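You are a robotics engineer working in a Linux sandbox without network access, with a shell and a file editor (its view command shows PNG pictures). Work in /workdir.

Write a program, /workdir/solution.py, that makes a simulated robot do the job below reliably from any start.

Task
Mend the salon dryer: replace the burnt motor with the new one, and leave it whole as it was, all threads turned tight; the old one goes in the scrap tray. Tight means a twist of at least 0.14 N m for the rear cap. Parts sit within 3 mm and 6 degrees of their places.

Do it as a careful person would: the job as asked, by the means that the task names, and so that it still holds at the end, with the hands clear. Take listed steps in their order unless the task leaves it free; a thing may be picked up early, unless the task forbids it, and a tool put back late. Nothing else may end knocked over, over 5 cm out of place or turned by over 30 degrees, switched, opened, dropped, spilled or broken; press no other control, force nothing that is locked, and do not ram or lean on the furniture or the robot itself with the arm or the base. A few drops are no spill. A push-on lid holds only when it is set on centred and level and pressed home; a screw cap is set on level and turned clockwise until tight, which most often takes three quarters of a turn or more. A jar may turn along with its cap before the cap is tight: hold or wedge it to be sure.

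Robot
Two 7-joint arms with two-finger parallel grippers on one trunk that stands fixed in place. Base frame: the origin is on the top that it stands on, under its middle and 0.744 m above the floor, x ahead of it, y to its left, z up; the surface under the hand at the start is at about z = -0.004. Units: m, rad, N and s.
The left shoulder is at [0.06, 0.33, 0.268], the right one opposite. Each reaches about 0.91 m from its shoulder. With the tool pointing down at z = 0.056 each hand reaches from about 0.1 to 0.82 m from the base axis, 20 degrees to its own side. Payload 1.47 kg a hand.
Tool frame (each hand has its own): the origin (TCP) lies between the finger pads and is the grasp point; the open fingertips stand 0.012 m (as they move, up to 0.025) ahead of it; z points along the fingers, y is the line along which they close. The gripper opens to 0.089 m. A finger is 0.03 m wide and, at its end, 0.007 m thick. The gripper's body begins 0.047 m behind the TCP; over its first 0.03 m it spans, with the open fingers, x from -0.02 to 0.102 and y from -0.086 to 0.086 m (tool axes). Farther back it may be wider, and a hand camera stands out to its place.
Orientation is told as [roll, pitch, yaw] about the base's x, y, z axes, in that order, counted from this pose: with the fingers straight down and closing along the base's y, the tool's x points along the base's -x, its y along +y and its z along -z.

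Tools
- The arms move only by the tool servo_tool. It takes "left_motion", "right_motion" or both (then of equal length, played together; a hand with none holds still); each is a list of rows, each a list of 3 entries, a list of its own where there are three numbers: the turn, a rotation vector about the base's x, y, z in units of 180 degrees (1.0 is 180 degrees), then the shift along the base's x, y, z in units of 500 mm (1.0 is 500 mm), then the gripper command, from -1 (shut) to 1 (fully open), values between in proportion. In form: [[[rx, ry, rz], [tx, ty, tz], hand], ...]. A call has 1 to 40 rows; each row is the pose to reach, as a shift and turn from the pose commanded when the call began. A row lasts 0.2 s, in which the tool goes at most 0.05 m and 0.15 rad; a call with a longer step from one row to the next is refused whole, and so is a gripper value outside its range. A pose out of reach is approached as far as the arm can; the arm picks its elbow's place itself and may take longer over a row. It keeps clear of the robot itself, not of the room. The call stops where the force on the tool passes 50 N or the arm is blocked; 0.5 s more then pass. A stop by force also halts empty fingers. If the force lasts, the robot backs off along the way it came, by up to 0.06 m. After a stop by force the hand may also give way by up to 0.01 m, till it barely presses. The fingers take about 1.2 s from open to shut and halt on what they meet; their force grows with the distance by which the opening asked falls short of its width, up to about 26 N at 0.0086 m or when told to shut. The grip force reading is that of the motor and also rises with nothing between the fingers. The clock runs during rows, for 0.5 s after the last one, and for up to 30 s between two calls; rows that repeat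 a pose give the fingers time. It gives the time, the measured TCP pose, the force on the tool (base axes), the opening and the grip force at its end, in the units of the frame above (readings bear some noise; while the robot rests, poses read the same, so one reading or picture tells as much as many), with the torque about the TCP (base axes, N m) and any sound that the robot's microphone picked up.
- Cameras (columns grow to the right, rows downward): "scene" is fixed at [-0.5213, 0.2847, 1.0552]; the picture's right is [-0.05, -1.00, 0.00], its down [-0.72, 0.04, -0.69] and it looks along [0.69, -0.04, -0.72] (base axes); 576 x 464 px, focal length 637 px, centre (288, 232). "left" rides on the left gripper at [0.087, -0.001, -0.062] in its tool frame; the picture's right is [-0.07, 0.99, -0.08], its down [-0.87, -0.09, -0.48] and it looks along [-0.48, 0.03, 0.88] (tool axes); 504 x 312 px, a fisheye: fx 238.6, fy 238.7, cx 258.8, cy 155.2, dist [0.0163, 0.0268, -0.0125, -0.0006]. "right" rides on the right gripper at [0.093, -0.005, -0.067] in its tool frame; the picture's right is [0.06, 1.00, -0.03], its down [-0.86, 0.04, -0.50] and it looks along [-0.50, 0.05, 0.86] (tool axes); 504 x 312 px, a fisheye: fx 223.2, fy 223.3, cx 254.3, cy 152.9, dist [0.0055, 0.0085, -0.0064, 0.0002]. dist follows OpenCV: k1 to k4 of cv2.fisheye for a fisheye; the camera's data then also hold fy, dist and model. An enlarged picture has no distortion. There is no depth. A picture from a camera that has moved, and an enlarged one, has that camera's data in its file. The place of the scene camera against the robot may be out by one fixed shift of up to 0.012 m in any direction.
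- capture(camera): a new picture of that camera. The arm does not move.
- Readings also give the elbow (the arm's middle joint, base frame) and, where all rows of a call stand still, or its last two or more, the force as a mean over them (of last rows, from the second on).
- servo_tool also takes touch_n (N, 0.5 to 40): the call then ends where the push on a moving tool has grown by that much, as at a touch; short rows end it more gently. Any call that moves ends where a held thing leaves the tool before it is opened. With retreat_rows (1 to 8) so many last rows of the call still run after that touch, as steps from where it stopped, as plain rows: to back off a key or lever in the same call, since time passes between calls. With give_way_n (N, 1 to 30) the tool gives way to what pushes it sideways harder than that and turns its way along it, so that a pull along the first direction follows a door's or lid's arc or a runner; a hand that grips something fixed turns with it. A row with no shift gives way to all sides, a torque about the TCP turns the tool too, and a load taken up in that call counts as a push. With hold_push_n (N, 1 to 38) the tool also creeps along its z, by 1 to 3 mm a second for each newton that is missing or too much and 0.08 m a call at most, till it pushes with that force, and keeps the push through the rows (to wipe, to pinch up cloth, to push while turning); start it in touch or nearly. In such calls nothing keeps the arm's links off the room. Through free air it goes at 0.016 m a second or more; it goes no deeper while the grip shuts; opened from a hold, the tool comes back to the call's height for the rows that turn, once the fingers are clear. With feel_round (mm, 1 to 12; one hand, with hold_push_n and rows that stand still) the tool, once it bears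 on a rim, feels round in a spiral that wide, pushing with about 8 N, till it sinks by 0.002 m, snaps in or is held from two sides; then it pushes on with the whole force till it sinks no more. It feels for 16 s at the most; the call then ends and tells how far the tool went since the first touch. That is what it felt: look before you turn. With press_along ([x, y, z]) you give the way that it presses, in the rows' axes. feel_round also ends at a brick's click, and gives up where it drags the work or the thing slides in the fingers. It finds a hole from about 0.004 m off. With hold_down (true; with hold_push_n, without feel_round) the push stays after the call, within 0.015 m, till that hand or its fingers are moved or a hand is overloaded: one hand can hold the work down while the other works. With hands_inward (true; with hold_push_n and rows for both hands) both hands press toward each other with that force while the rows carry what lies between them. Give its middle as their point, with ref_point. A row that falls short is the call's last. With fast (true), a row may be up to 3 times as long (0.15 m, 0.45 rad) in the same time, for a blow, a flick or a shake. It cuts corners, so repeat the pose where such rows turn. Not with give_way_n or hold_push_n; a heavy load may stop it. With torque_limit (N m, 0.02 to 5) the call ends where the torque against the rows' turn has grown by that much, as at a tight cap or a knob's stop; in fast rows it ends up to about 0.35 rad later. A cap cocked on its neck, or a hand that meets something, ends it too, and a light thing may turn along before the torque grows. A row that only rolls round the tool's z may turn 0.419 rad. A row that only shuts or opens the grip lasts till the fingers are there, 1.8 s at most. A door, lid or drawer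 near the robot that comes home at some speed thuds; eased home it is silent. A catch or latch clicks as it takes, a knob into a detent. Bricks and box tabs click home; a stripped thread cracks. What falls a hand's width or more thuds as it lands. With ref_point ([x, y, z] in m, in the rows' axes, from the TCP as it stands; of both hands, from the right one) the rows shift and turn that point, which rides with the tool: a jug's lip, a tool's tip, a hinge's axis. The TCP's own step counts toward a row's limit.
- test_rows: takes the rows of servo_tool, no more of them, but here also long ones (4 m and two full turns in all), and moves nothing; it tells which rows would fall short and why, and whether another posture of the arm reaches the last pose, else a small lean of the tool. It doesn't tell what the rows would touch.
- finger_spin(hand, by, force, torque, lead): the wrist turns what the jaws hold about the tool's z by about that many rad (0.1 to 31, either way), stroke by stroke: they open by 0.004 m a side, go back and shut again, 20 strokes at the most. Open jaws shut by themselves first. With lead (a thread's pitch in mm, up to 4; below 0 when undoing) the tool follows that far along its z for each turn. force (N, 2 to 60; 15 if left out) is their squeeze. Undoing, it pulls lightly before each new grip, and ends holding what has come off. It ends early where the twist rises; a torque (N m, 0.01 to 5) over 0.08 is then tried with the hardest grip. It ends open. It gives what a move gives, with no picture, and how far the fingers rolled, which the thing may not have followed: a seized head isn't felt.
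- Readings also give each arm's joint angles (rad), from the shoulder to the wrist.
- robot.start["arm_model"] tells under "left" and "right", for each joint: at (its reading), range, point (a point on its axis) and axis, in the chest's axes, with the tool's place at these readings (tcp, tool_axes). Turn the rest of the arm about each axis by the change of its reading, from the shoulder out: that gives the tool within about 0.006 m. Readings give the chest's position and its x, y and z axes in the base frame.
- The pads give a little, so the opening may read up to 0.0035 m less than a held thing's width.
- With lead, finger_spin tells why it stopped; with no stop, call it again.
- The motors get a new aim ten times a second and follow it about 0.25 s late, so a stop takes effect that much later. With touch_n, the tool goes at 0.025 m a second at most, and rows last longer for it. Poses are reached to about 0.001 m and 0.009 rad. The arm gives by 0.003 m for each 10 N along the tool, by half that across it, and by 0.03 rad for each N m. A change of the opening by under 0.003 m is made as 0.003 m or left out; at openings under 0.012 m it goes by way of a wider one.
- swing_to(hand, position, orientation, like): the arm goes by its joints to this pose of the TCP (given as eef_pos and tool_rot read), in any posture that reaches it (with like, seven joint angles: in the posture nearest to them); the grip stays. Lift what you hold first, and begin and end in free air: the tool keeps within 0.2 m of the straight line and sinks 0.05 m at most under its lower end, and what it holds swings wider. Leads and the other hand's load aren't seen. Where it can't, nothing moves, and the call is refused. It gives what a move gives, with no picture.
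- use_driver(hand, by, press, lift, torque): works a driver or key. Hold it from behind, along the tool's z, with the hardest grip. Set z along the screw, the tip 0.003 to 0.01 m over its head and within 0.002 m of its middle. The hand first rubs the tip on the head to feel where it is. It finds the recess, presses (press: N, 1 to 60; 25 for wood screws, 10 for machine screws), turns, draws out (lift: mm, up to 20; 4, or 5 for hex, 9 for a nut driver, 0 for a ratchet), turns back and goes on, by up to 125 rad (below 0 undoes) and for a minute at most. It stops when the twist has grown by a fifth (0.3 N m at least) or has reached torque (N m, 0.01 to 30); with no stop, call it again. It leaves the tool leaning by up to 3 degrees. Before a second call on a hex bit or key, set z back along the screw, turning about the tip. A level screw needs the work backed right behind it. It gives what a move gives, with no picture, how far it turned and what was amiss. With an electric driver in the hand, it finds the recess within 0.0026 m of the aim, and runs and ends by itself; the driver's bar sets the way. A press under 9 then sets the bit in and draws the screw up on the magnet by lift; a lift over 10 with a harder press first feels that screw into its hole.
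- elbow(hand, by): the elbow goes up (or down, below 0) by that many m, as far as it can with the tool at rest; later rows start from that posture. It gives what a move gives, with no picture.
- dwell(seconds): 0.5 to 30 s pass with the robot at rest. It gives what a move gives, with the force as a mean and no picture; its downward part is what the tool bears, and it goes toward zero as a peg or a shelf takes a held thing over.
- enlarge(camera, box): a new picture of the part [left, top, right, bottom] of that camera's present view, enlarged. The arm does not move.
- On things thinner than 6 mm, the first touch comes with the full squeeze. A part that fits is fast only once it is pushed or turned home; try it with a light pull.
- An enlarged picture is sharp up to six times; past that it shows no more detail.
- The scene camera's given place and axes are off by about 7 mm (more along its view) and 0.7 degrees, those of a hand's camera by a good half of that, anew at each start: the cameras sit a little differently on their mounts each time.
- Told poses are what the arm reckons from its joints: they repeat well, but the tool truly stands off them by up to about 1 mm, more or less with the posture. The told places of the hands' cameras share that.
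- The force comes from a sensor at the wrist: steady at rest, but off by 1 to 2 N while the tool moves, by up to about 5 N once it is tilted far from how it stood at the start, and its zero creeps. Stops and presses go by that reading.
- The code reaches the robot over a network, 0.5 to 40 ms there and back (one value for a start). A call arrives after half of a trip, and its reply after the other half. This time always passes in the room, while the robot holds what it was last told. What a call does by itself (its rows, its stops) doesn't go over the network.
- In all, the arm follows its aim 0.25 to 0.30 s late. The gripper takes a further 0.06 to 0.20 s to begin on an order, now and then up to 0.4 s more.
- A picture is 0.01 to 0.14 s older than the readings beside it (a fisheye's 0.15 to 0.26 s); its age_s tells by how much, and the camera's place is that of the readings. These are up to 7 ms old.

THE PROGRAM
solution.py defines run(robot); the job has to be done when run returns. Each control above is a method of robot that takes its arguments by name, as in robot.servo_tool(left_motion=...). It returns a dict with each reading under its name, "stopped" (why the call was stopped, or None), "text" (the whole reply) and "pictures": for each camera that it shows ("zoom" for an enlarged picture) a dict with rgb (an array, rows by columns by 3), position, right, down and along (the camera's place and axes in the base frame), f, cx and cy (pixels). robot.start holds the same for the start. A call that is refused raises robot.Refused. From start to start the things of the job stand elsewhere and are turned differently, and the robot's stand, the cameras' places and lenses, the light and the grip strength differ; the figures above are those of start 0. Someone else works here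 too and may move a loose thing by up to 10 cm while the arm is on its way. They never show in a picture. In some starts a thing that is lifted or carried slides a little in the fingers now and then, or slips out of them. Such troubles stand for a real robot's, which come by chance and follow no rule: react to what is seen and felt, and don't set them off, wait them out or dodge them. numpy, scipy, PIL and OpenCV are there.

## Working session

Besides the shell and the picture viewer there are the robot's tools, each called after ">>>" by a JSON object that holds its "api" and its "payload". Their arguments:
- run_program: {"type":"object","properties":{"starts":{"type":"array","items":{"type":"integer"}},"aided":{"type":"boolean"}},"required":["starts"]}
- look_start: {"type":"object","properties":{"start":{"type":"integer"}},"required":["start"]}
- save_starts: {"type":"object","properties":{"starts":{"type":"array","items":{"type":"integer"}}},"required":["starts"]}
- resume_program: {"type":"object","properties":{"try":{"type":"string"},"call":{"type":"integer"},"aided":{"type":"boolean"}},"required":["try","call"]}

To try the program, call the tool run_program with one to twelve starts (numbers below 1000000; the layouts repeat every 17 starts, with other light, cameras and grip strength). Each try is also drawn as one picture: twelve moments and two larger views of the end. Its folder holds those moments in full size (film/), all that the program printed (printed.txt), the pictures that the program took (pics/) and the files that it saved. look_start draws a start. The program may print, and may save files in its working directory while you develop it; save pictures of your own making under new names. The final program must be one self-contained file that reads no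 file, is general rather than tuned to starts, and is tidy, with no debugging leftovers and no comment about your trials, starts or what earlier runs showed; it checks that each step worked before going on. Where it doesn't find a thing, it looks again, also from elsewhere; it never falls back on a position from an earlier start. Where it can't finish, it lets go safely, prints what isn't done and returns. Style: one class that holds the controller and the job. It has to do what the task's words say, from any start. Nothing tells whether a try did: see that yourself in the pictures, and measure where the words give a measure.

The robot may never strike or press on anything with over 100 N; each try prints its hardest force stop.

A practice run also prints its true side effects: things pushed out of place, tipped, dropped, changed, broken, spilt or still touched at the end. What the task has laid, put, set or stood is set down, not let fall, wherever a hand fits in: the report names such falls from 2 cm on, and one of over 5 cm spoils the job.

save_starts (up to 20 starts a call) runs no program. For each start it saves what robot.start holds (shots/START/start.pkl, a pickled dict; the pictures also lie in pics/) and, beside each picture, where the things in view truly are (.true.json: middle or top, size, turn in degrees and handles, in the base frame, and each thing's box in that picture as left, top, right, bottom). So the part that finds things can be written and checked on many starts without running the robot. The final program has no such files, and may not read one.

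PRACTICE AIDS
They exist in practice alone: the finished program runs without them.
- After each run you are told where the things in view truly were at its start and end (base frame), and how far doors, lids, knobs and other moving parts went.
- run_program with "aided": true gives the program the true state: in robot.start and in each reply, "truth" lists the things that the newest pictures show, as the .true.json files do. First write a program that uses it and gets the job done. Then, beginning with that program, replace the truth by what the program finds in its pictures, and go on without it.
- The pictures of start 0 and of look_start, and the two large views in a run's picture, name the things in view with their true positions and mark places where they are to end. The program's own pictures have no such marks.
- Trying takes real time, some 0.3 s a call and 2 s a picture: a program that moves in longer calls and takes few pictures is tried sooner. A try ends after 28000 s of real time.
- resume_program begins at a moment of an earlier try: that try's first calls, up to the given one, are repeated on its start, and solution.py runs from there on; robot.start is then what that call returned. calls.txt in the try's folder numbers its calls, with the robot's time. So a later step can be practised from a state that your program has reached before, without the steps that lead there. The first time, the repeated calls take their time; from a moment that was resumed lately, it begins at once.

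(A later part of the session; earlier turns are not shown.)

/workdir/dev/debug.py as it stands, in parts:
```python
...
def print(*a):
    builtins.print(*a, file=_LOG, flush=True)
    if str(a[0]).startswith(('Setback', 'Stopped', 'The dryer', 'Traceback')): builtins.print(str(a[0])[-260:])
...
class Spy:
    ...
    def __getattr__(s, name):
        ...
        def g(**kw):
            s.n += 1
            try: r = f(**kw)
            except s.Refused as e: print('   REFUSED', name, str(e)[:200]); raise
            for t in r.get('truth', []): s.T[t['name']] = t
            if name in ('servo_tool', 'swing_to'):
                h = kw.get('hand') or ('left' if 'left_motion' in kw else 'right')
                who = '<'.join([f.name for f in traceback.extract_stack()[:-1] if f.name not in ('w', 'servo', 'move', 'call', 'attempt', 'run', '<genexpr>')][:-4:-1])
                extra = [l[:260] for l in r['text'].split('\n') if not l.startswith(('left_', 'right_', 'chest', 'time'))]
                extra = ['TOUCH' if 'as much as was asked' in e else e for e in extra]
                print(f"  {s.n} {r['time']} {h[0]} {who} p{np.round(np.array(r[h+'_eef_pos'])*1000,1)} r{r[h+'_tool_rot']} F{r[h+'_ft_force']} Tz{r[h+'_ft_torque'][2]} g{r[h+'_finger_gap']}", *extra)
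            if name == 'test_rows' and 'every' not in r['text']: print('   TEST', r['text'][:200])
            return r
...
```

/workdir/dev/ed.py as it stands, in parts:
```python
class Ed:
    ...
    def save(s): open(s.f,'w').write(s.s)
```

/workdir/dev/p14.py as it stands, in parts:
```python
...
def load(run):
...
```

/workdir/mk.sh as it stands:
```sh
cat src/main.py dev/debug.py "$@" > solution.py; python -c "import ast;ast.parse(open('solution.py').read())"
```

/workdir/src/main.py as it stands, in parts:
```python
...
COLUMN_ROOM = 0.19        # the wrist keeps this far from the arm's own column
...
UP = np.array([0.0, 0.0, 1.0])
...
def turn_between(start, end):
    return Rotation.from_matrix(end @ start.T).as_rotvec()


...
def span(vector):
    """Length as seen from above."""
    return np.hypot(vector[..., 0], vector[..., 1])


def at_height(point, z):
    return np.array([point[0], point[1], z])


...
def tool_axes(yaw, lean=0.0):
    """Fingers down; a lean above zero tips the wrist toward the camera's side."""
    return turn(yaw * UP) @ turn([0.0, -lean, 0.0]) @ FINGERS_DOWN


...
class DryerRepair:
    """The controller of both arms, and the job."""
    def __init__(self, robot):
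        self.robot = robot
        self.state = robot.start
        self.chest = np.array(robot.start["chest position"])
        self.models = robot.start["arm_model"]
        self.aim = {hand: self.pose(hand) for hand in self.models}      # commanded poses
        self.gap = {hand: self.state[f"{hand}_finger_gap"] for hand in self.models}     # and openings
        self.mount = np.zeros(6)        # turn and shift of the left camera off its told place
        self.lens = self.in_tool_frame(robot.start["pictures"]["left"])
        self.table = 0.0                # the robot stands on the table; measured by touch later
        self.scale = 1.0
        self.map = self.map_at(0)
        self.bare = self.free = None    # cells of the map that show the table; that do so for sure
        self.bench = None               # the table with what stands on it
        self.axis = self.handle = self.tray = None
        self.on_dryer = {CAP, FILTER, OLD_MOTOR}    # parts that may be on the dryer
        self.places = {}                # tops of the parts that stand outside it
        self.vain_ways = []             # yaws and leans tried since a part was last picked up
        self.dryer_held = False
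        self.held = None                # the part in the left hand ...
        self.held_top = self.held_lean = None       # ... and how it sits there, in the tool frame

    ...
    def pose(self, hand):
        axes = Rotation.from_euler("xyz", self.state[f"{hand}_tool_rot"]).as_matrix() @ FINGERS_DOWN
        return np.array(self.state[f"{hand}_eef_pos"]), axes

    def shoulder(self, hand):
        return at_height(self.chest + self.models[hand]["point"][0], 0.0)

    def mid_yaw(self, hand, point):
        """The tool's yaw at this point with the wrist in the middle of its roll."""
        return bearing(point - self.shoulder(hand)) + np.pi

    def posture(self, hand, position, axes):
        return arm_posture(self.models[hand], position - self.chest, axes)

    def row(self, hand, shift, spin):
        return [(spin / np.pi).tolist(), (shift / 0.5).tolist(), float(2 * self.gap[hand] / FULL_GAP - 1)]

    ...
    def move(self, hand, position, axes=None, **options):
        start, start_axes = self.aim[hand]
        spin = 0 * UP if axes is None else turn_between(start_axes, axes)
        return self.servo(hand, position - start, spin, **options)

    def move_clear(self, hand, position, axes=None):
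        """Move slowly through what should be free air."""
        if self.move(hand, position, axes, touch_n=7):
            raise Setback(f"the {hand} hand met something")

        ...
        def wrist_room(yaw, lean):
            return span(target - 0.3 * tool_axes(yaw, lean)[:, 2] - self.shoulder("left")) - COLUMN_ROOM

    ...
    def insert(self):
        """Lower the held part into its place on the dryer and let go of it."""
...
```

>>> {"api": "resume_program", "payload": {"try": "051_start222", "call": 140, "aided": true}}

```text
start 222: the program ran to its end; ended at 261 s after 151 calls; force stops 0; side effects: hd body is still touched; hd burnt is still touched; picture: runs/052_start222/film.png
truly, at the start (base frame, m): new motor middle [0.107, 0.205, 0.018], turned 12.0 degrees; lint filter middle [0.313, 0.25, 0.113], turned -86.0 degrees; rear cap middle [0.313, 0.25, 0.112], turned 6.0 degrees; scrap top [0.192, 0.321, 0.001], turned -82.0 degrees; leaflet middle [0.551, 0.165, 0.13], turned -97.0 degrees; salon dryer middle [0.318, 0.174, 0.052], turned -86.0 degrees; scrap tray middle [0.192, 0.321, 0.008], turned -82.0 degrees
truly, at the end (base frame, m): new motor middle [0.107, 0.205, 0.018], turned 12.0 degrees; lint filter middle [0.308, 0.428, 0.007], turned -167.0 degrees; rear cap middle [0.387, 0.368, 0.014], turned 9.0 degrees; burnt motor middle [0.311, 0.336, 0.185], turned -115.0 degrees; scrap top [0.192, 0.321, 0.001], turned -82.0 degrees; salon dryer middle [0.319, 0.175, 0.052], turned -86.0 degrees; scrap tray middle [0.192, 0.321, 0.008], turned -82.0 degrees; leaflet middle [0.551, 0.165, 0.13], turned -97.0 degrees
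0 1 every row is in reach
0 15 every row is in reach
0.0356 1 every row is in reach
0.0356 15 every row is in reach
0.055 1 every row is in reach
0.055 15 every row is in reach
0.3 -1.6 [1, 0, 0, 0, 0, 0, 0, 0]
0.3 -1.2 [1, 1, 1, 1, 0, 0, 0, 0]
0.3 -0.8 [1, 1, 1, 1, 1, 1, 0, 0]
0.3 -0.4 [1, 1, 1, 1, 1, 1, 0, 0]
0.3 -0.0 [1, 1, 1, 1, 1, 1, 1, 0]
0.3 0.4 [1, 1, 1, 1, 1, 1, 0, 0]
0.3 0.8 [1, 1, 1, 1, 1, 1, 0, 0]
0.3 1.2 [1, 1, 1, 1, 0, 0, 0, 0]
0.3 1.6 [0, 0, 0, 0, 0, 0, 0, 0]
0.2 -1.6 [0, 0, 0, 0, 0, 0, 0, 0]
0.2 -1.2 [1, 1, 0, 0, 0, 0, 0, 0]
0.2 -0.8 [1, 1, 1, 1, 1, 1, 0, 0]
0.2 -0.4 [1, 1, 1, 1, 1, 1, 0, 0]
0.2 -0.0 [1, 1, 1, 1, 1, 1, 1, 0]
0.2 0.4 [1, 1, 1, 1, 1, 1, 0, 0]
0.2 0.8 [1, 1, 1, 1, 1, 0, 0, 0]
0.2 1.2 [1, 0, 0, 0, 0, 0, 0, 0]
0.2 1.6 [0, 0, 0, 0, 0, 0, 0, 0]
```

```bash
cd /workdir && cat > /tmp/x.py <<'E'

def run(robot):
    if 'left' not in robot.start['pictures']: robot.start['pictures'].update(robot.capture(camera='left')['pictures'])
    s = DryerRepair(robot); s.gap['left']=0; P=builtins.print
    entry = np.array([0.3105,0.336,0.0955]); target=np.array([0.2005,0.316,0.062])
    mid = s.mid_yaw('left', target)
    def test(poses):
        start, sa = s.aim['left']
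        return robot.test_rows(left_motion=[s.row('left',p-start,turn_between(sa,ax)) for p,ax in poses])['text'][:130].replace('\n',' | ')
    J=lambda: s.state['left_joint angles']
    P('start',J())
    for roll in (1.2,0.8,0.4,0.0,-0.4,-0.8,-1.2):
        a=tool_axes(mid+roll,0.3)
        s.move('left',entry,a)
        s.move('left',at_height(target,entry[2]))
        P(roll,'over',J(),test([(target,a)]))
        try: s.move_clear('left',target)
        except Setback as e: P('   ',e, test([(target,a)]))
        P('   down',s.pose('left')[0],J(),s.state['text'].split('\n')[-1][-20:])
        if roll==1.2: robot.capture(camera='scene'); robot.capture(camera='right')
        s.move('left',at_height(target,entry[2]))
E
sh mk.sh /tmp/x.py
```

```text
(no output)
```

>>> {"api": "resume_program", "payload": {"try": "051_start222", "call": 140, "aided": true}}

```text
start 222: the program ran to its end; ended at 294 s after 40 calls; force stops 0; side effects: hd body is still touched; hd burnt is still touched; picture: runs/053_start222/film.png
truly, at the start (base frame, m): new motor middle [0.107, 0.205, 0.018], turned 12.0 degrees; lint filter middle [0.313, 0.25, 0.113], turned -86.0 degrees; rear cap middle [0.313, 0.25, 0.112], turned 6.0 degrees; scrap top [0.192, 0.321, 0.001], turned -82.0 degrees; leaflet middle [0.551, 0.165, 0.13], turned -97.0 degrees; salon dryer middle [0.318, 0.174, 0.052], turned -86.0 degrees; scrap tray middle [0.192, 0.321, 0.008], turned -82.0 degrees
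truly, at the end (base frame, m): new motor middle [0.107, 0.205, 0.018], turned 12.0 degrees; lint filter middle [0.308, 0.428, 0.007], turned -167.0 degrees; rear cap middle [0.387, 0.368, 0.014], turned 9.0 degrees; burnt motor middle [0.198, 0.325, 0.065], turned 108.0 degrees; scrap top [0.192, 0.321, 0.001], turned -82.0 degrees; salon dryer middle [0.319, 0.175, 0.052], turned -86.0 degrees; scrap tray middle [0.192, 0.321, 0.008], turned -82.0 degrees; leaflet middle [0.551, 0.165, 0.13], turned -97.0 degrees
start [-0.04, -0.799, 0.012, 2.724, 0.01, 1.216, 1.056]
1.2 over [-0.271, -1.035, 0.024, 3.164, 0.258, 1.227, 0.726] left hand would fall short: row 1 (row 1: the arm would meet the robot's body; short by 0.026 m and 0.0 rad; another posture of th
    the left hand fell short left hand would fall short: row 1 (row 1: the arm would meet the robot's body; short by 0.022 m and 0.0 rad; another posture of th
   down [0.2003 0.316  0.0885] [-0.466, -1.033, 0.298, 3.161, 0.489, 1.264, 0.552] 0001, -0.0001, 1.0]]
0.8 over [-0.389, -0.929, 0.316, 3.091, 0.403, 1.257, 0.291] every row is in reach
   down [0.2009 0.3158 0.0619] [-0.368, -0.784, 0.351, 3.142, 0.457, 1.066, 0.274] 0001, -0.0001, 1.0]]
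0.4 over [-0.307, -0.85, 0.34, 3.054, 0.33, 1.232, 0.026] every row is in reach
   down [0.2003 0.3161 0.0623] [-0.295, -0.717, 0.374, 3.105, 0.37, 1.052, 0.021] 0001, -0.0001, 1.0]]
0.0 over [-0.202, -0.84, 0.374, 3.047, 0.264, 1.216, -0.216] every row is in reach
   down [0.2003 0.3162 0.0622] [-0.199, -0.707, 0.407, 3.096, 0.293, 1.037, -0.209] 0001, -0.0001, 1.0]]
-0.4 over [-0.091, -0.864, 0.387, 3.061, 0.199, 1.201, -0.466] every row is in reach
    the left hand met something every row is in reach
   down [0.2011 0.3162 0.0686] [-0.086, -0.764, 0.415, 3.105, 0.22, 1.056, -0.45] long as the tool got
-0.8 over [0.054, -0.942, 0.38, 3.103, 0.134, 1.192, -0.716] every row is in reach
   down [0.2007 0.3159 0.0617] [0.052, -0.799, 0.417, 3.156, 0.157, 1.004, -0.684] 0001, -0.0001, 1.0]]
-1.2 over [0.466, -1.03, -0.03, 3.161, -0.262, 1.223, -0.731] every row is in reach
   down [0.2007 0.316  0.0618] [0.983, -1.066, -0.805, 3.157, -0.899, 1.344, -0.271] 0001, -0.0001, 1.0]]
```

```bash
cd /workdir && ls shots | head -3; cat > /tmp/a.py <<'E'
import sys,re; sys.path.insert(0,'dev'); from p14 import *
st=pickle.load(open(glob.glob('shots/*/start.pkl')[0],'rb'))
s=object.__new__(DryerRepair); s.chest=np.array(st['chest position']); s.models=st['arm_model']
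print(s.models['left']['range'])
def wr(t,y,l): return span(t-0.3*tool_axes(y,l)[:,2]-s.shoulder('left'))-COLUMN_ROOM
def j4(t,y,l):
    j=s.posture('left',t,tool_axes(y,l)); return np.nan if j is None else j[3]
t=np.array([0.2005,0.316,0.0527]); mid=s.mid_yaw('left',t)
for l in (0.3,0.2,0.1,0):
    print(l,' '.join(f"{r:+.1f}:{wr(t,mid+r,l):+.3f}/{j4(t,mid+r,l):.2f}" for r in np.arange(-1.2,1.3,0.4)))
rows={}
for f in sorted(glob.glob('runs/0[34]*/log.txt')):
    L=open(f).read().split('\n')
    for i,l in enumerate(L):
        m=re.match(r'REACH \[(.*?)\] \[(.*?)\]',l)
        if not m: continue
        t=np.array(m[1].split(),float); r,le=map(float,m[2].split()); y=s.mid_yaw('left',t)+r
        if wr(t,y,le)<0.022:
            bad=any('out of reach' in x for x in L[i:i+8])
            rows[f.split('/')[1],round(r,1),le]=(round(wr(t,y,le),3),round(j4(t,y,le),2),t,bad,int(f.split('/')[1].split('start')[1])%17)
for k,v in sorted(rows.items(),key=lambda kv:kv[1][0]): print(k,*v)
E
python /tmp/a.py
```

```text
0
1
10
[[-3.05433, 3.05433], [-2.02458, 2.05949], [-3.05433, 3.05433], [-0.05236, 3.15905], [-3.05433, 3.05433], [-1.65806, 3.10669], [-3.05433, 3.05433]]
0.3 -1.2:+0.002/nan -0.8:+0.023/nan -0.4:+0.035/nan +0.0:+0.040/nan +0.4:+0.035/nan +0.8:+0.023/nan +1.2:+0.002/nan
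0.2 -1.2:-0.018/nan -0.8:-0.002/nan -0.4:+0.007/nan +0.0:+0.011/nan +0.4:+0.007/nan +0.8:-0.002/nan +1.2:-0.018/nan
0.1 -1.2:-0.036/nan -0.8:-0.027/nan -0.4:-0.021/nan +0.0:-0.019/nan +0.4:-0.021/nan +0.8:-0.027/nan +1.2:-0.036/nan
0 -1.2:-0.049/nan -0.8:-0.049/nan -0.4:-0.049/nan +0.0:-0.049/nan +0.4:-0.049/nan +0.8:-0.049/nan +1.2:-0.049/nan
('031_start103', 0.2, 0.1) -0.004 nan [0.2158 0.3171 0.0545] False 1
('048_start170', 0.0, 0.0) -0.001 nan [0.2473 0.3029 0.05  ] False 0
('048_start170', -2.6, 0.0) -0.001 nan [0.2474 0.3032 0.05  ] False 0
('030_start17', 0.0, 0.0) -0.0 nan [0.2489 0.3106 0.0533] False 0
('031_start104', 0.0, 0.0) 0.0 nan [0.249  0.3519 0.0547] False 2
('048_start170', 1.8, 0.0) 0.0 nan [0.2483 0.3027 0.054 ] False 0
('031_start106', 0.0, 0.0) 0.001 nan [0.2428 0.3843 0.0489] False 4
('031_start108', 0.0, 0.0) 0.001 nan [-0.0042  0.1497  0.0421] True 6
('030_start4', 0.0, 0.0) 0.002 nan [0.246  0.3793 0.0492] False 4
('031_start108', -0.4, 0.0) 0.002 nan [-0.006   0.1497  0.0421] True 6
('030_start13', 0.0, 0.15) 0.004 nan [0.0144 0.1878 0.0449] False 13
('033_start5', 0.0, 0.0) 0.005 nan [0.0788 0.1355 0.0491] False 5
('030_start5', 0.0, 0.0) 0.006 nan [0.0775 0.1346 0.049 ] False 5
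('031_start107', 0.0, 0.0) 0.007 nan [0.0767 0.1341 0.0489] False 5
('038_start112', 2.6, 0.15) 0.009 nan [0.2945 0.3023 0.0173] False 10
('038_start115', 0.0, 0.15) 0.009 nan [0.0131 0.1834 0.0448] False 13
('048_start170', -1.2, 0.15) 0.009 nan [0.1931 0.2113 0.05  ] False 0
('047_start154', 0.6, 0.2) 0.013 nan [0.2097 0.3091 0.0524] False 1
('048_start166', 0.0, 0.3) 0.016 nan [-0.006   0.2335  0.0456] False 13
('032_start3', 0.2, 0.15) 0.017 nan [0.171  0.2108 0.0449] False 3
('040_start144', -1.8, -0.45) 0.017 nan [0.1208 0.4493 0.028 ] False 8
('047_start159', 0.8, 0.0) 0.017 nan [0.2648 0.3023 0.0473] False 6
('034_start108', 0.0, 0.0) 0.019 nan [0.2668 0.2964 0.0473] False 6
('030_start6', 0.0, 0.0) 0.02 nan [0.269  0.3074 0.0473] False 6
('031_start104', -2.4, 0.0) 0.021 nan [0.2327 0.2085 0.0516] False 2
('033_start2', -2.4, 0.0) 0.021 nan [0.2327 0.209  0.051 ] False 2
('038_start121', -2.4, 0.0) 0.021 nan [0.2331 0.2089 0.0515] False 2
('039_start138', -2.4, 0.0) 0.021 nan [0.2331 0.209  0.0513] False 2
('048_start171', 1.0, 0.3) 0.021 nan [0.2096 0.3192 0.0529] False 1
('032_start2', -2.4, 0.0) 0.022 nan [0.234  0.2087 0.0511] False 2
('039_start139', 0.0, 0.0) 0.022 nan [0.2709 0.3102 0.0501] False 3
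('047_start155', -2.4, 0.0) 0.022 nan [0.2328 0.207  0.0514] False 2
('047_start169', -0.8, 0.0) 0.022 nan [-0.0063  0.1287  0.0525] False 16
```

```bash
cd /workdir && sed -i "s/^print(s.models\['left'\]\['range'\])/s.models['left']['range'][3]=[-0.05,4]/; s/<0.022/<0.03/" /tmp/a.py && python /tmp/a.py | cut -c1-150; grep -n -B1 -A7 "^REACH \[-0.00" runs/031_start108/log.txt | cut -c1-260 | head -50
```

```text
0.3 -1.2:+0.002/3.23 -0.8:+0.023/3.16 -0.4:+0.035/3.13 +0.0:+0.040/3.11 +0.4:+0.035/3.13 +0.8:+0.023/3.16 +1.2:+0.002/3.23
0.2 -1.2:-0.018/3.29 -0.8:-0.002/3.24 -0.4:+0.007/3.21 +0.0:+0.011/3.20 +0.4:+0.007/3.21 +0.8:-0.002/3.24 +1.2:-0.018/3.29
0.1 -1.2:-0.036/3.34 -0.8:-0.027/3.31 -0.4:-0.021/3.29 +0.0:-0.019/3.29 +0.4:-0.021/3.29 +0.8:-0.027/3.31 +1.2:-0.036/3.34
0 -1.2:-0.049/3.39 -0.8:-0.049/3.39 -0.4:-0.049/3.39 +0.0:-0.049/3.39 +0.4:-0.049/3.39 +0.8:-0.049/3.39 +1.2:-0.049/3.39
('031_start103', 0.2, 0.1) -0.004 3.24 [0.2158 0.3171 0.0545] False 1
('048_start170', 0.0, 0.0) -0.001 3.22 [0.2473 0.3029 0.05  ] False 0
('048_start170', -2.6, 0.0) -0.001 3.22 [0.2474 0.3032 0.05  ] False 0
('030_start17', 0.0, 0.0) -0.0 3.21 [0.2489 0.3106 0.0533] False 0
('031_start104', 0.0, 0.0) 0.0 3.21 [0.249  0.3519 0.0547] False 2
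('048_start170', 1.8, 0.0) 0.0 3.21 [0.2483 0.3027 0.054 ] False 0
('031_start106', 0.0, 0.0) 0.001 3.22 [0.2428 0.3843 0.0489] False 4
('031_start108', 0.0, 0.0) 0.001 3.22 [-0.0042  0.1497  0.0421] True 6
('030_start4', 0.0, 0.0) 0.002 3.21 [0.246  0.3793 0.0492] False 4
('031_start108', -0.4, 0.0) 0.002 3.22 [-0.006   0.1497  0.0421] True 6
('030_start13', 0.0, 0.15) 0.004 3.22 [0.0144 0.1878 0.0449] False 13
('033_start5', 0.0, 0.0) 0.005 3.2 [0.0788 0.1355 0.0491] False 5
('030_start5', 0.0, 0.0) 0.006 3.2 [0.0775 0.1346 0.049 ] False 5
('031_start107', 0.0, 0.0) 0.007 3.2 [0.0767 0.1341 0.0489] False 5
('038_start112', 2.6, 0.15) 0.009 3.15 [0.2945 0.3023 0.0173] False 10
('038_start115', 0.0, 0.15) 0.009 3.21 [0.0131 0.1834 0.0448] False 13
('048_start170', -1.2, 0.15) 0.009 3.19 [0.1931 0.2113 0.05  ] False 0
('047_start154', 0.6, 0.2) 0.013 3.19 [0.2097 0.3091 0.0524] False 1
('048_start166', 0.0, 0.3) 0.016 3.2 [-0.006   0.2335  0.0456] False 13
('032_start3', 0.2, 0.15) 0.017 3.18 [0.171  0.2108 0.0449] False 3
('040_start144', -1.8, -0.45) 0.017 3.2 [0.1208 0.4493 0.028 ] False 8
('047_start159', 0.8, 0.0) 0.017 3.16 [0.2648 0.3023 0.0473] False 6
('034_start108', 0.0, 0.0) 0.019 3.15 [0.2668 0.2964 0.0473] False 6
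('030_start6', 0.0, 0.0) 0.02 3.15 [0.269  0.3074 0.0473] False 6
('031_start104', -2.4, 0.0) 0.021 3.14 [0.2327 0.2085 0.0516] False 2
('033_start2', -2.4, 0.0) 0.021 3.15 [0.2327 0.209  0.051 ] False 2
('038_start121', -2.4, 0.0) 0.021 3.14 [0.2331 0.2089 0.0515] False 2
('039_start138', -2.4, 0.0) 0.021 3.14 [0.2331 0.209  0.0513] False 2
('048_start171', 1.0, 0.3) 0.021 3.17 [0.2096 0.3192 0.0529] False 1
('032_start2', -2.4, 0.0) 0.022 3.14 [0.234  0.2087 0.0511] False 2
('039_start139', 0.0, 0.0) 0.022 3.14 [0.2709 0.3102 0.0501] False 3
('042_start142', 0.0, 0.0) 0.022 3.14 [0.2709 0.3043 0.0473] False 6
('047_start155', -2.4, 0.0) 0.022 3.14 [0.2328 0.207  0.0514] False 2
('047_start169', -0.8, 0.0) 0.022 3.14 [-0.0063  0.1287  0.0525] False 16
('031_start105', -1.0, 0.0) 0.023 3.14 [0.2263 0.1963 0.0458] False 3
('039_start137', 0.2, 0.2) 0.023 3.16 [0.2139 0.3213 0.0543] False 1
('048_start156', -1.0, 0.0) 0.023 3.14 [0.2261 0.1962 0.045 ] False 3
('048_start172', -2.4, 0.0) 0.023 3.14 [0.2332 0.2064 0.0515] False 2
('030_start3', -0.8, 0.0) 0.024 3.14 [0.2259 0.194  0.0449] False 3
('031_start110', -0.8, 0.0) 0.024 3.14 [0.1973 0.1652 0.0474] False 8
('032_start3', -0.8, 0.0) 0.024 3.14 [0.2268 0.196  0.0449] False 3
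('033_start8', -0.8, 0.0) 0.024 3.14 [0.1968 0.1649 0.0475] False 8
('048_start172', 0.6, 0.1) 0.024 3.14 [0.2486 0.3412 0.0555] False 2
('032_start8', -0.8, 0.0) 0.025 3.13 [0.1972 0.1646 0.0475] False 8
('037_start102', 0.0, 0.1) 0.026 3.14 [0.2459 0.3248 0.0532] False 0
('039_start139', -1.0, 0.0) 0.026 3.13 [0.228  0.1942 0.0448] False 3
('048_start156', 1.2, 0.15) 0.026 3.14 [0.177  0.1726 0.045 ] False 3
('048_start161', -0.8, 0.0) 0.026 3.13 [0.1983 0.1641 0.0475] False 8
('039_start141', 0.0, 0.0) 0.027 3.12 [0.277  0.3163 0.0529] False 5
('048_start156', 0.6, 0.0) 0.027 3.13 [0.2768 0.3263 0.049 ] False 3
('031_start105', 0.0, 0.0) 0.028 3.12 [0.2768 0.3103 0.051 ] False 3
('042_start144', -0.8, 0.0) 0.028 3.12 [0.1982 0.1617 0.0473] False 8
('047_start153', 0.4, 0.1) 0.028 3.13 [0.2483 0.305  0.0542] False 0
('048_start172', 1.2, 0.2) 0.028 3.13 [0.2486 0.3412 0.0555] False 2
('031_start101', 0.0, 0.0) 0.029 3.11 [0.2769 0.3642 0.0561] False 16
('037_start102', 0.0, 0.3) 0.029 3.17 [0.1899 0.3232 0.0292] False 0
('038_start115', 0.0, 0.3) 0.029 3.16 [0.0269 0.2043 0.0448] False 13
('040_start144', -0.8, 0.0) 0.029 3.12 [0.1946 0.1574 0.0474] False 8
('047_start155', 1.2, 0.2) 0.029 3.13 [0.2497 0.343  0.0554] False 2
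('048_start165', 0.0, 0.0) 0.029 3.12 [0.2758 0.2899 0.0475] False 12
('048_start170', 2.2, -0.15) 0.029 3.13 [0.2474 0.3026 0.05  ] False 0
('048_start172', 0.0, 0.1) 0.029 3.13 [0.2486 0.3412 0.0555] False 2
('030_start3', 0.0, 0.0) 0.03 3.12 [0.2789 0.3082 0.0501] False 3
('034_start102', 0.0, 0.1) 0.03 3.12 [0.2487 0.307  0.053 ] False 0
('038_start121', 0.0, 0.1) 0.03 3.12 [0.2489 0.3502 0.0548] False 2
('039_start131', 0.0, 0.0) 0.03 3.12 [0.2761 0.2908 0.0476] False 12
('039_start136', 0.0, 0.1) 0.03 3.12 [0.2486 0.3067 0.0535] False 0
('039_start138', 0.0, 0.1) 0.03 3.12 [0.2492 0.347  0.0543] False 2
167-  216 327.9 l swing<go_over<reach_for p[ -5.9 150.  210.1] r[-0.005, -0.002, 0.82] F[0.0, 0.4, -0.2] Tz0.03 g0.0516
168:REACH [-0.006   0.1497  0.0421] [-0.4  0. ]
169-SIGHT new motor [-0.006   0.1497  0.0331] -> [-0.0038  0.1497  0.0331] TRUE [-0.005, 0.149, 0.012] top 0.033 tilt 0 yaw 165.0
170-  220 334.8 l move_clear<pick_up<set_in p[ -4.4 149.8  82.4] r[-0.004, -0.002, 0.824] F[0.3, 0.5, 0.2] Tz0.03 g0.0516
171-SIGHT new motor [-0.0038  0.1497  0.0331] -> [-0.0043  0.1492  0.0331] TRUE [-0.005, 0.149, 0.012] top 0.033 tilt 0 yaw 165.0
172-   open new motor TRUE [-0.005, 0.149, 0.012] top 0.033 tilt 0 yaw 165.0
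173-  223 336.7 l move_clear<grasp<pick_up p[ -4.  149.6  80.4] r[-0.004, 0.0, 0.824] F[0.1, 0.5, 0.0] Tz0.03 g0.0516 left hand out of reach, approached as far as the arm can: row 1 (row 1: the arm would meet the robot's body; short by 0.018 m and 0.0 rad)
174-Setback: the left hand fell short
175-  224 337.9 l grip<recover<<module> p[ -4.  149.6  80.4] r[-0.004, 0.0, 0.824] F[0.1, 0.4, 0.1] Tz0.03 g0.0676
--
179-  227 341.9 l swing<go_over<reach_for p[ -4.4 149.5 210.4] r[-0.002, 0.0, 1.23] F[0.3, 0.5, 0.0] Tz0.03 g0.0516
180:REACH [-0.0043  0.1492  0.0421] [0. 0.]
181-SIGHT new motor [-0.0043  0.1492  0.0331] -> [-0.0039  0.1496  0.0331] TRUE [-0.005, 0.149, 0.012] top 0.033 tilt 0 yaw 165.0
182-  231 348.8 l move_clear<pick_up<set_in p[ -3.2 149.6  82.9] r[-0.002, -0.002, 1.229] F[0.1, 0.3, 0.1] Tz0.03 g0.0516
183-SIGHT new motor [-0.0039  0.1496  0.0331] -> [-0.0041  0.1497  0.0331] TRUE [-0.005, 0.149, 0.012] top 0.033 tilt 0 yaw 165.0
184-   open new motor TRUE [-0.005, 0.149, 0.012] top 0.033 tilt 0 yaw 165.0
185-  234 350.7 l move_clear<grasp<pick_up p[ -3.5 149.3  80.5] r[0.0, 0.0, 1.229] F[0.2, 0.2, 0.1] Tz0.03 g0.0516 left hand out of reach, approached as far as the arm can: row 1 (row 1: the arm would meet the robot's body; short by 0.018 m and 0.0 rad)
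186-Setback: the left hand fell short
187-  235 351.8 l grip<recover<<module> p[ -3.5 149.4  80.4] r[0.0, -0.002, 1.229] F[0.1, 0.1, 0.1] Tz0.04 g0.0676
--
191-  238 355.5 l swing<go_over<reach_for p[ -3.6 149.9 210.4] r[0.0, -0.002, 1.23] F[0.0, 0.3, 0.0] Tz0.03 g0.0516
192:REACH [-0.0041  0.1497  0.0421] [0. 0.]
193-SIGHT new motor [-0.0041  0.1497  0.0331] -> [-0.0038  0.1497  0.0331] TRUE [-0.005, 0.149, 0.012] top 0.033 tilt 0 yaw 165.0
194-  242 362.4 l move_clear<pick_up<set_in p[ -3.8 149.8  82.9] r[-0.002, -0.002, 1.23] F[0.1, 0.4, 0.0] Tz0.04 g0.0516
195-SIGHT new motor [-0.0038  0.1497  0.0331] -> [-0.0043  0.1493  0.0331] TRUE [-0.005, 0.149, 0.012] top 0.033 tilt 0 yaw 165.0
196-   open new motor TRUE [-0.005, 0.149, 0.012] top 0.033 tilt 0 yaw 165.0
197-  245 364.3 l move_clear<grasp<pick_up p[ -4.2 149.8  82.1] r[0.0, 0.0, 1.229] F[0.1, 0.4, 0.0] Tz0.04 g0.0516 left hand out of reach, approached as far as the arm can: row 1 (row 1: the arm would meet the robot's body; short by 0.019 m and 0.0 rad)
198-Setback: the left hand fell short
199-  246 365.4 l grip<recover<<module> p[ -4.2 149.8  82.1] r[0.0, 0.0, 1.229] F[0.1, 0.5, 0.0] Tz0.04 g0.0676
--
203-  249 369.1 l swing<go_over<reach_for p[ -4.1 149.3 210. ] r[0.0, -0.002, 1.23] F[0.1, 0.3, 0.1] Tz0.03 g0.0516
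204:REACH [-0.0043  0.1493  0.0421] [0. 0.]
205-SIGHT new motor [-0.0043  0.1493  0.0331] -> [-0.004   0.1497  0.0331] TRUE [-0.005, 0.149, 0.012] top 0.033 tilt 0 yaw 165.0
206-  253 376.0 l move_clear<pick_up<set_in p[ -3.7 149.5  82.7] r[0.0, 0.0, 1.23] F[-0.1, 0.3, 0.2] Tz0.04 g0.0516
207-SIGHT new motor [-0.004   0.1497  0.0331] -> [-0.0042  0.1497  0.0331] TRUE [-0.005, 0.149, 0.012] top 0.033 tilt 0 yaw 165.0
208-   open new motor TRUE [-0.005, 0.149, 0.012] top 0.033 tilt 0 yaw 165.0
209-  256 377.9 l move_clear<grasp<pick_up p[ -4.  149.5  80.4] r[0.0, 0.0, 1.23] F[0.0, 0.2, 0.3] Tz0.04 g0.0516 left hand out of reach, approached as far as the arm can: row 1 (row 1: the arm would meet the robot's body; short by 0.018 m and 0.0 rad)
210-Setback: the left hand fell short
211-  257 379.0 l grip<recover<<module> p[ -3.9 149.5  80.3] r[0.0, 0.0, 1.23] F[0.0, 0.2, 0.3] Tz0.04 g0.0676
--
215-  260 382.7 l swing<go_over<reach_for p[ -4.3 149.4 210.8] r[0.0, 0.002, 1.231] F[0.1, 0.4, 0.2] Tz0.04 g0.0516
216:REACH [-0.0042  0.1497  0.0421] [0. 0.]
217-SIGHT new motor [-0.0042  0.1497  0.0331] -> [-0.0038  0.1496  0.0331] TRUE [-0.005, 0.149, 0.012] top 0.033 tilt 0 yaw 165.0
218-  264 389.6 l move_clear<pick_up<set_in p[ -3.8 149.4  83.1] r[-0.002, 0.002, 1.231] F[-0.4, -0.2, 0.0] Tz0.04 g0.0516
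219-SIGHT new motor [-0.0038  0.1496  0.0331] -> [-0.0041  0.1497  0.0331] TRUE [-0.005, 0.149, 0.012] top 0.033 tilt 0 yaw 165.0
220-   open new motor TRUE [-0.005, 0.149, 0.012] top 0.033 tilt 0 yaw 165.0
221-  267 391.5 l move_clear<grasp<pick_up p[ -4.1 149.5  80.4] r[0.0, 0.0, 1.231] F[-0.1, 0.3, 0.2] Tz0.04 g0.0516 left hand out of reach, approached as far as the arm can: row 1 (row 1: the arm would meet the robot's body; short by 0.018 m and 0.0 rad)
222-Setback: the left hand fell short
223-  268 392.6 l grip<recover<<module> p[ -4.  149.6  80.3] r[0.0, 0.0, 1.231] F[-0.1, 0.3, 0.4] Tz0.04 g0.0676
```

```bash
cd /workdir && cat > /tmp/e.py <<'E'
import sys; sys.path.insert(0,'dev'); from ed import Ed
e=Ed()
e.rep('from collections import namedtuple','from collections import defaultdict, namedtuple')
e.rep('''        self.vain_ways = []             # yaws and leans tried since a part was last picked up
''','''        self.tried_ways = defaultdict(list)         # yaws and leans tried at a part or the tray
''')
e.rep('room + 0.25 * min(wrist_room(*way), 0.025)','room + 0.6 * min(wrist_room(*way), 0.025)')
e.rep('''            self.move("right", at_height(position, 0.45))''','''            self.move("right", at_height(position + (rest - position) / 4, 0.45))''')
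e.rep('''    def reach_for(self, target, gap,''','''    def cost_of_repeating(self, goal):
        """Counts against a yaw and lean like those that have not led to the goal."""
        return lambda yaw, lean: sum(0.008 * (abs(yaw - tried[0]) < 0.7) + 0.003 * (lean == tried[1])
                                     for tried in self.tried_ways[goal])

    def reach_for(self, target, gap,''')
e.rep('''        top = near = self.places.pop(part, None)

        def tried_in_vain(yaw, lean):
            return sum(0.008 * (abs(yaw - way[0]) < 0.7) + 0.003 * (lean == way[1]) for way in self.vain_ways)

''','''        top = near = self.places.pop(part, None)
''')
e.rep('cost=tried_in_vain)','cost=self.cost_of_repeating(part))')
e.rep('self.vain_ways.append(way)','self.tried_ways[part].append(way)')
e.rep('self.vain_ways.clear()','self.tried_ways[part].clear()')
e.rep('''            way = self.reach_for(spot + length * UP, 0.055, (0.0, 0.1, 0.2, 0.3), entry=entry)
''','''            way = self.reach_for(spot + length * UP, 0.055, np.arange(5) / 10, self.cost_of_repeating("tray"), entry)
''')
e.rep('''                self.move_clear("left", entry, tool_axes(*way))
''','''                self.tried_ways["tray"].append(way)
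                self.move_clear("left", entry, tool_axes(*way))
''')
e.save()
E
python /tmp/e.py; awk 'length>120{print FILENAME": "FNR": "length}' src/main.py; grep -n vain src/main.py; cp src/main.py src/v8.py; sed -i "s/'chest', 'time'))\]/'chest', 'time')) and 'joints allow' not in l]/" dev/debug.py; grep -n "joints allow" dev/debug.py | cut -c1-200; sh mk.sh
```

```text
22:                extra = [l[:260] for l in r['text'].split('\n') if not l.startswith(('left_', 'right_', 'chest', 'time')) and 'joints allow' not in l]
```

>>> {"api": "run_program", "payload": {"starts": [222,220,223,224,225,226,227,228,229,230,239,256]}}

```text
start 222: the program ran to its end; ended at 544 s after 313 calls; force stops 0; side effects: none; picture: runs/054_start222/film.png
truly, at the start (base frame, m): new motor middle [0.107, 0.205, 0.018], turned 12.0 degrees; lint filter middle [0.313, 0.25, 0.113], turned -86.0 degrees; rear cap middle [0.313, 0.25, 0.112], turned 6.0 degrees; scrap top [0.192, 0.321, 0.001], turned -82.0 degrees; leaflet middle [0.551, 0.165, 0.13], turned -97.0 degrees; salon dryer middle [0.318, 0.174, 0.052], turned -86.0 degrees; scrap tray middle [0.192, 0.321, 0.008], turned -82.0 degrees
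truly, at the end (base frame, m): lint filter middle [0.314, 0.25, 0.113], turned -86.0 degrees; rear cap middle [0.314, 0.25, 0.111], turned 168.0 degrees; burnt motor middle [0.199, 0.306, 0.022], turned -116.0 degrees; scrap top [0.192, 0.321, 0.001], turned -82.0 degrees; salon dryer middle [0.318, 0.174, 0.052], turned -87.0 degrees; leaflet middle [0.551, 0.165, 0.13], turned -97.0 degrees; scrap tray middle [0.192, 0.321, 0.008], turned -82.0 degrees
The dryer is mended.

start 220: the program ran to its end; ended at 584 s after 330 calls; force stops 0; side effects: none; picture: runs/054_start220/film.png
truly, at the start (base frame, m): new motor middle [0.012, 0.199, 0.021], turned -126.0 degrees; lint filter middle [0.234, 0.199, 0.119], turned -88.0 degrees; rear cap middle [0.234, 0.199, 0.119], turned 88.0 degrees; scrap top [0.275, 0.366, 0.002], turned -84.0 degrees; leaflet middle [0.533, 0.109, 0.126], turned -91.0 degrees; scrap tray middle [0.275, 0.366, 0.011], turned -84.0 degrees; salon dryer middle [0.237, 0.12, 0.056], turned -88.0 degrees
truly, at the end (base frame, m): lint filter middle [0.235, 0.198, 0.12], turned -7.0 degrees; rear cap middle [0.235, 0.199, 0.118], turned -43.0 degrees; burnt motor middle [0.277, 0.364, 0.025], turned -169.0 degrees; scrap top [0.275, 0.366, 0.002], turned -84.0 degrees; salon dryer middle [0.237, 0.119, 0.056], turned -88.0 degrees; scrap tray middle [0.275, 0.366, 0.011], turned -84.0 degrees; leaflet middle [0.533, 0.109, 0.126], turned -91.0 degrees
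The dryer is mended.

start 223: the program ran to its end; ended at 564 s after 318 calls; force stops 0; side effects: none; picture: runs/054_start223/film.png
truly, at the start (base frame, m): new motor middle [0.233, 0.208, 0.02], turned -109.0 degrees; lint filter middle [0.322, 0.18, 0.12], turned -94.0 degrees; rear cap middle [0.322, 0.18, 0.118], turned -94.0 degrees; scrap top [0.24, 0.345, 0.001], turned -43.0 degrees; leaflet middle [0.56, 0.102, 0.133], turned -102.0 degrees; salon dryer middle [0.317, 0.099, 0.055], turned -94.0 degrees; scrap tray middle [0.24, 0.345, 0.011], turned -43.0 degrees
truly, at the end (base frame, m): lint filter middle [0.323, 0.179, 0.12], turned -165.0 degrees; rear cap middle [0.323, 0.179, 0.118], turned 105.0 degrees; burnt motor middle [0.25, 0.347, 0.024], turned -128.0 degrees; scrap top [0.24, 0.345, 0.001], turned -43.0 degrees; salon dryer middle [0.317, 0.098, 0.055], turned -94.0 degrees; leaflet middle [0.56, 0.102, 0.133], turned -102.0 degrees; scrap tray middle [0.24, 0.345, 0.011], turned -43.0 degrees
The dryer is mended.

start 224: the program ran to its end; ended at 562 s after 331 calls; force stops 0; side effects: none; picture: runs/054_start224/film.png
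truly, at the start (base frame, m): new motor middle [0.226, 0.195, 0.014], turned 29.0 degrees; lint filter middle [0.356, 0.145, 0.109], turned -128.0 degrees; rear cap middle [0.356, 0.145, 0.108], turned -10.0 degrees; scrap top [0.274, 0.311, -0.003], turned -120.0 degrees; leaflet middle [0.514, -0.002, 0.131], turned -139.0 degrees; salon dryer middle [0.309, 0.085, 0.048], turned -128.0 degrees; scrap tray middle [0.274, 0.311, 0.005], turned -120.0 degrees
truly, at the end (base frame, m): lint filter middle [0.356, 0.144, 0.109], turned -129.0 degrees; rear cap middle [0.356, 0.144, 0.107], turned 75.0 degrees; burnt motor middle [0.279, 0.308, 0.018], turned -61.0 degrees; scrap top [0.274, 0.311, -0.003], turned -120.0 degrees; salon dryer middle [0.308, 0.085, 0.048], turned -129.0 degrees; leaflet middle [0.514, -0.002, 0.131], turned -139.0 degrees; scrap tray middle [0.274, 0.311, 0.005], turned -120.0 degrees
The dryer is mended.

start 225: the program ran to its end; ended at 549 s after 306 calls; force stops 0; side effects: none; picture: runs/054_start225/film.png
truly, at the start (base frame, m): new motor middle [0.186, 0.085, 0.014], turned 172.0 degrees; lint filter middle [0.347, 0.214, 0.111], turned -90.0 degrees; rear cap middle [0.347, 0.214, 0.11], turned 43.0 degrees; scrap top [0.241, 0.384, -0.005], turned -119.0 degrees; leaflet middle [0.601, 0.088, 0.13], turned -94.0 degrees; salon dryer middle [0.347, 0.135, 0.048], turned -90.0 degrees; scrap tray middle [0.241, 0.384, 0.003], turned -119.0 degrees
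truly, at the end (base frame, m): lint filter middle [0.348, 0.213, 0.111], turned -83.0 degrees; rear cap middle [0.348, 0.214, 0.109], turned -16.0 degrees; burnt motor middle [0.242, 0.385, 0.017], turned -117.0 degrees; scrap top [0.241, 0.384, -0.005], turned -119.0 degrees; salon dryer middle [0.347, 0.135, 0.048], turned -91.0 degrees; leaflet middle [0.601, 0.088, 0.13], turned -94.0 degrees; scrap tray middle [0.241, 0.384, 0.003], turned -119.0 degrees
The dryer is mended.

start 226: the program ran to its end; ended at 564 s after 311 calls; force stops 0; side effects: none; picture: runs/054_start226/film.png
truly, at the start (base frame, m): new motor middle [0.076, 0.135, 0.017], turned -68.0 degrees; lint filter middle [0.292, 0.141, 0.117], turned -130.0 degrees; rear cap middle [0.292, 0.141, 0.116], turned -12.0 degrees; scrap top [0.272, 0.315, -0.001], turned -123.0 degrees; leaflet middle [0.474, 0.039, 0.133], turned -143.0 degrees; salon dryer middle [0.24, 0.08, 0.053], turned -130.0 degrees; scrap tray middle [0.272, 0.315, 0.008], turned -123.0 degrees
truly, at the end (base frame, m): lint filter middle [0.292, 0.139, 0.117], turned -131.0 degrees; rear cap middle [0.292, 0.14, 0.115], turned 116.0 degrees; burnt motor middle [0.276, 0.318, 0.021], turned -158.0 degrees; scrap top [0.272, 0.315, -0.001], turned -123.0 degrees; salon dryer middle [0.24, 0.079, 0.053], turned -131.0 degrees; leaflet middle [0.474, 0.039, 0.133], turned -143.0 degrees; scrap tray middle [0.272, 0.315, 0.008], turned -123.0 degrees
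The dryer is mended.

start 227: the program ran to its end; ended at 537 s after 309 calls; force stops 0; side effects: none; picture: runs/054_start227/film.png
truly, at the start (base frame, m): new motor middle [0.036, 0.107, 0.012], turned 162.0 degrees; lint filter middle [0.323, 0.16, 0.107], turned -129.0 degrees; rear cap middle [0.323, 0.16, 0.106], turned -129.0 degrees; scrap top [0.267, 0.302, -0.005], turned -119.0 degrees; leaflet middle [0.454, -0.052, 0.128], turned -109.0 degrees; salon dryer middle [0.275, 0.101, 0.046], turned -129.0 degrees; scrap tray middle [0.267, 0.302, 0.004], turned -119.0 degrees
truly, at the end (base frame, m): lint filter middle [0.324, 0.159, 0.107], turned -122.0 degrees; rear cap middle [0.324, 0.16, 0.106], turned 94.0 degrees; burnt motor middle [0.264, 0.298, 0.016], turned -165.0 degrees; scrap top [0.267, 0.302, -0.005], turned -119.0 degrees; salon dryer middle [0.274, 0.101, 0.046], turned -130.0 degrees; leaflet middle [0.454, -0.052, 0.128], turned -109.0 degrees; scrap tray middle [0.267, 0.302, 0.004], turned -119.0 degrees
The dryer is mended.

start 228: the program ran to its end; ended at 570 s after 320 calls; force stops 0; side effects: none; picture: runs/054_start228/film.png
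truly, at the start (base frame, m): new motor middle [0.327, 0.182, 0.016], turned 70.0 degrees; lint filter middle [0.291, 0.073, 0.117], turned -132.0 degrees; rear cap middle [0.291, 0.073, 0.116], turned 36.0 degrees; scrap top [0.442, 0.25, -0.002], turned -133.0 degrees; leaflet middle [0.507, -0.035, 0.13], turned -139.0 degrees; scrap tray middle [0.442, 0.25, 0.006], turned -133.0 degrees; salon dryer middle [0.237, 0.013, 0.052], turned -132.0 degrees
truly, at the end (base frame, m): lint filter middle [0.291, 0.072, 0.117], turned -132.0 degrees; rear cap middle [0.291, 0.073, 0.115], turned 171.0 degrees; burnt motor middle [0.443, 0.26, 0.02], turned 170.0 degrees; scrap top [0.442, 0.25, -0.002], turned -133.0 degrees; salon dryer middle [0.236, 0.013, 0.052], turned -133.0 degrees; leaflet middle [0.507, -0.035, 0.13], turned -139.0 degrees; scrap tray middle [0.442, 0.25, 0.006], turned -133.0 degrees
The dryer is mended.

start 229: the program ran to its end; ended at 541 s after 307 calls; force stops 0; side effects: none; picture: runs/054_start229/film.png
truly, at the start (base frame, m): new motor middle [0.197, 0.164, 0.017], turned -65.0 degrees; lint filter middle [0.314, 0.082, 0.111], turned -133.0 degrees; rear cap middle [0.314, 0.082, 0.11], turned -133.0 degrees; scrap top [0.389, 0.249, 0.0], turned -116.0 degrees; leaflet middle [0.541, -0.043, 0.133], turned -124.0 degrees; salon dryer middle [0.262, 0.027, 0.051], turned -133.0 degrees; scrap tray middle [0.389, 0.249, 0.009], turned -116.0 degrees
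truly, at the end (base frame, m): lint filter middle [0.315, 0.081, 0.112], turned -143.0 degrees; rear cap middle [0.314, 0.082, 0.11], turned 152.0 degrees; burnt motor middle [0.393, 0.248, 0.022], turned 176.0 degrees; scrap top [0.389, 0.249, 0.0], turned -116.0 degrees; salon dryer middle [0.262, 0.027, 0.051], turned -134.0 degrees; leaflet middle [0.541, -0.043, 0.133], turned -124.0 degrees; scrap tray middle [0.389, 0.249, 0.009], turned -116.0 degrees
The dryer is mended.

start 230: the program ran to its end; ended at 559 s after 315 calls; force stops 0; side effects: none; picture: runs/054_start230/film.png
truly, at the start (base frame, m): new motor middle [0.115, -0.006, 0.019], turned -85.0 degrees; lint filter middle [0.313, 0.145, 0.12], turned -96.0 degrees; rear cap middle [0.313, 0.145, 0.118], turned -96.0 degrees; scrap top [0.295, 0.278, 0.001], turned -126.0 degrees; salon dryer middle [0.304, 0.064, 0.055], turned -96.0 degrees; scrap tray middle [0.295, 0.278, 0.009], turned -126.0 degrees; leaflet middle [0.574, 0.199, 0.126], turned -113.0 degrees
truly, at the end (base frame, m): lint filter middle [0.313, 0.144, 0.12], turned -107.0 degrees; rear cap middle [0.313, 0.145, 0.118], turned 83.0 degrees; burnt motor middle [0.297, 0.269, 0.023], turned -56.0 degrees; scrap top [0.295, 0.278, 0.001], turned -126.0 degrees; salon dryer middle [0.304, 0.064, 0.055], turned -97.0 degrees; scrap tray middle [0.295, 0.278, 0.009], turned -126.0 degrees; leaflet middle [0.574, 0.199, 0.126], turned -113.0 degrees
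The dryer is mended.

start 239: the program ran to its end; ended at 551 s after 315 calls; force stops 0; side effects: none; picture: runs/054_start239/film.png
truly, at the start (base frame, m): new motor middle [0.107, 0.205, 0.018], turned 12.0 degrees; lint filter middle [0.313, 0.25, 0.113], turned -86.0 degrees; rear cap middle [0.313, 0.25, 0.112], turned 6.0 degrees; scrap top [0.192, 0.321, 0.001], turned -82.0 degrees; leaflet middle [0.551, 0.165, 0.13], turned -97.0 degrees; salon dryer middle [0.318, 0.174, 0.052], turned -86.0 degrees; scrap tray middle [0.192, 0.321, 0.008], turned -82.0 degrees
truly, at the end (base frame, m): lint filter middle [0.314, 0.251, 0.113], turned -87.0 degrees; rear cap middle [0.314, 0.251, 0.111], turned 167.0 degrees; burnt motor middle [0.206, 0.308, 0.022], turned -119.0 degrees; scrap top [0.192, 0.321, 0.001], turned -82.0 degrees; salon dryer middle [0.318, 0.174, 0.052], turned -87.0 degrees; leaflet middle [0.551, 0.165, 0.13], turned -97.0 degrees; scrap tray middle [0.192, 0.321, 0.008], turned -82.0 degrees
The dryer is mended.

start 256: the program ran to its end; ended at 641 s after 370 calls; force stops 0; side effects: none; picture: runs/054_start256/film.png
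truly, at the start (base frame, m): new motor middle [0.107, 0.205, 0.018], turned 12.0 degrees; lint filter middle [0.313, 0.25, 0.113], turned -86.0 degrees; rear cap middle [0.313, 0.25, 0.112], turned 6.0 degrees; scrap top [0.192, 0.321, 0.001], turned -82.0 degrees; leaflet middle [0.551, 0.165, 0.13], turned -97.0 degrees; salon dryer middle [0.318, 0.174, 0.052], turned -86.0 degrees; scrap tray middle [0.192, 0.321, 0.008], turned -82.0 degrees
truly, at the end (base frame, m): lint filter middle [0.314, 0.25, 0.113], turned -86.0 degrees; rear cap middle [0.314, 0.25, 0.111], turned 173.0 degrees; burnt motor middle [0.208, 0.321, 0.022], turned -83.0 degrees; scrap top [0.192, 0.321, 0.001], turned -82.0 degrees; salon dryer middle [0.318, 0.174, 0.052], turned -87.0 degrees; leaflet middle [0.551, 0.165, 0.13], turned -97.0 degrees; scrap tray middle [0.192, 0.321, 0.008], turned -82.0 degrees
Setback: the left hand fell short
The dryer is mended.
```

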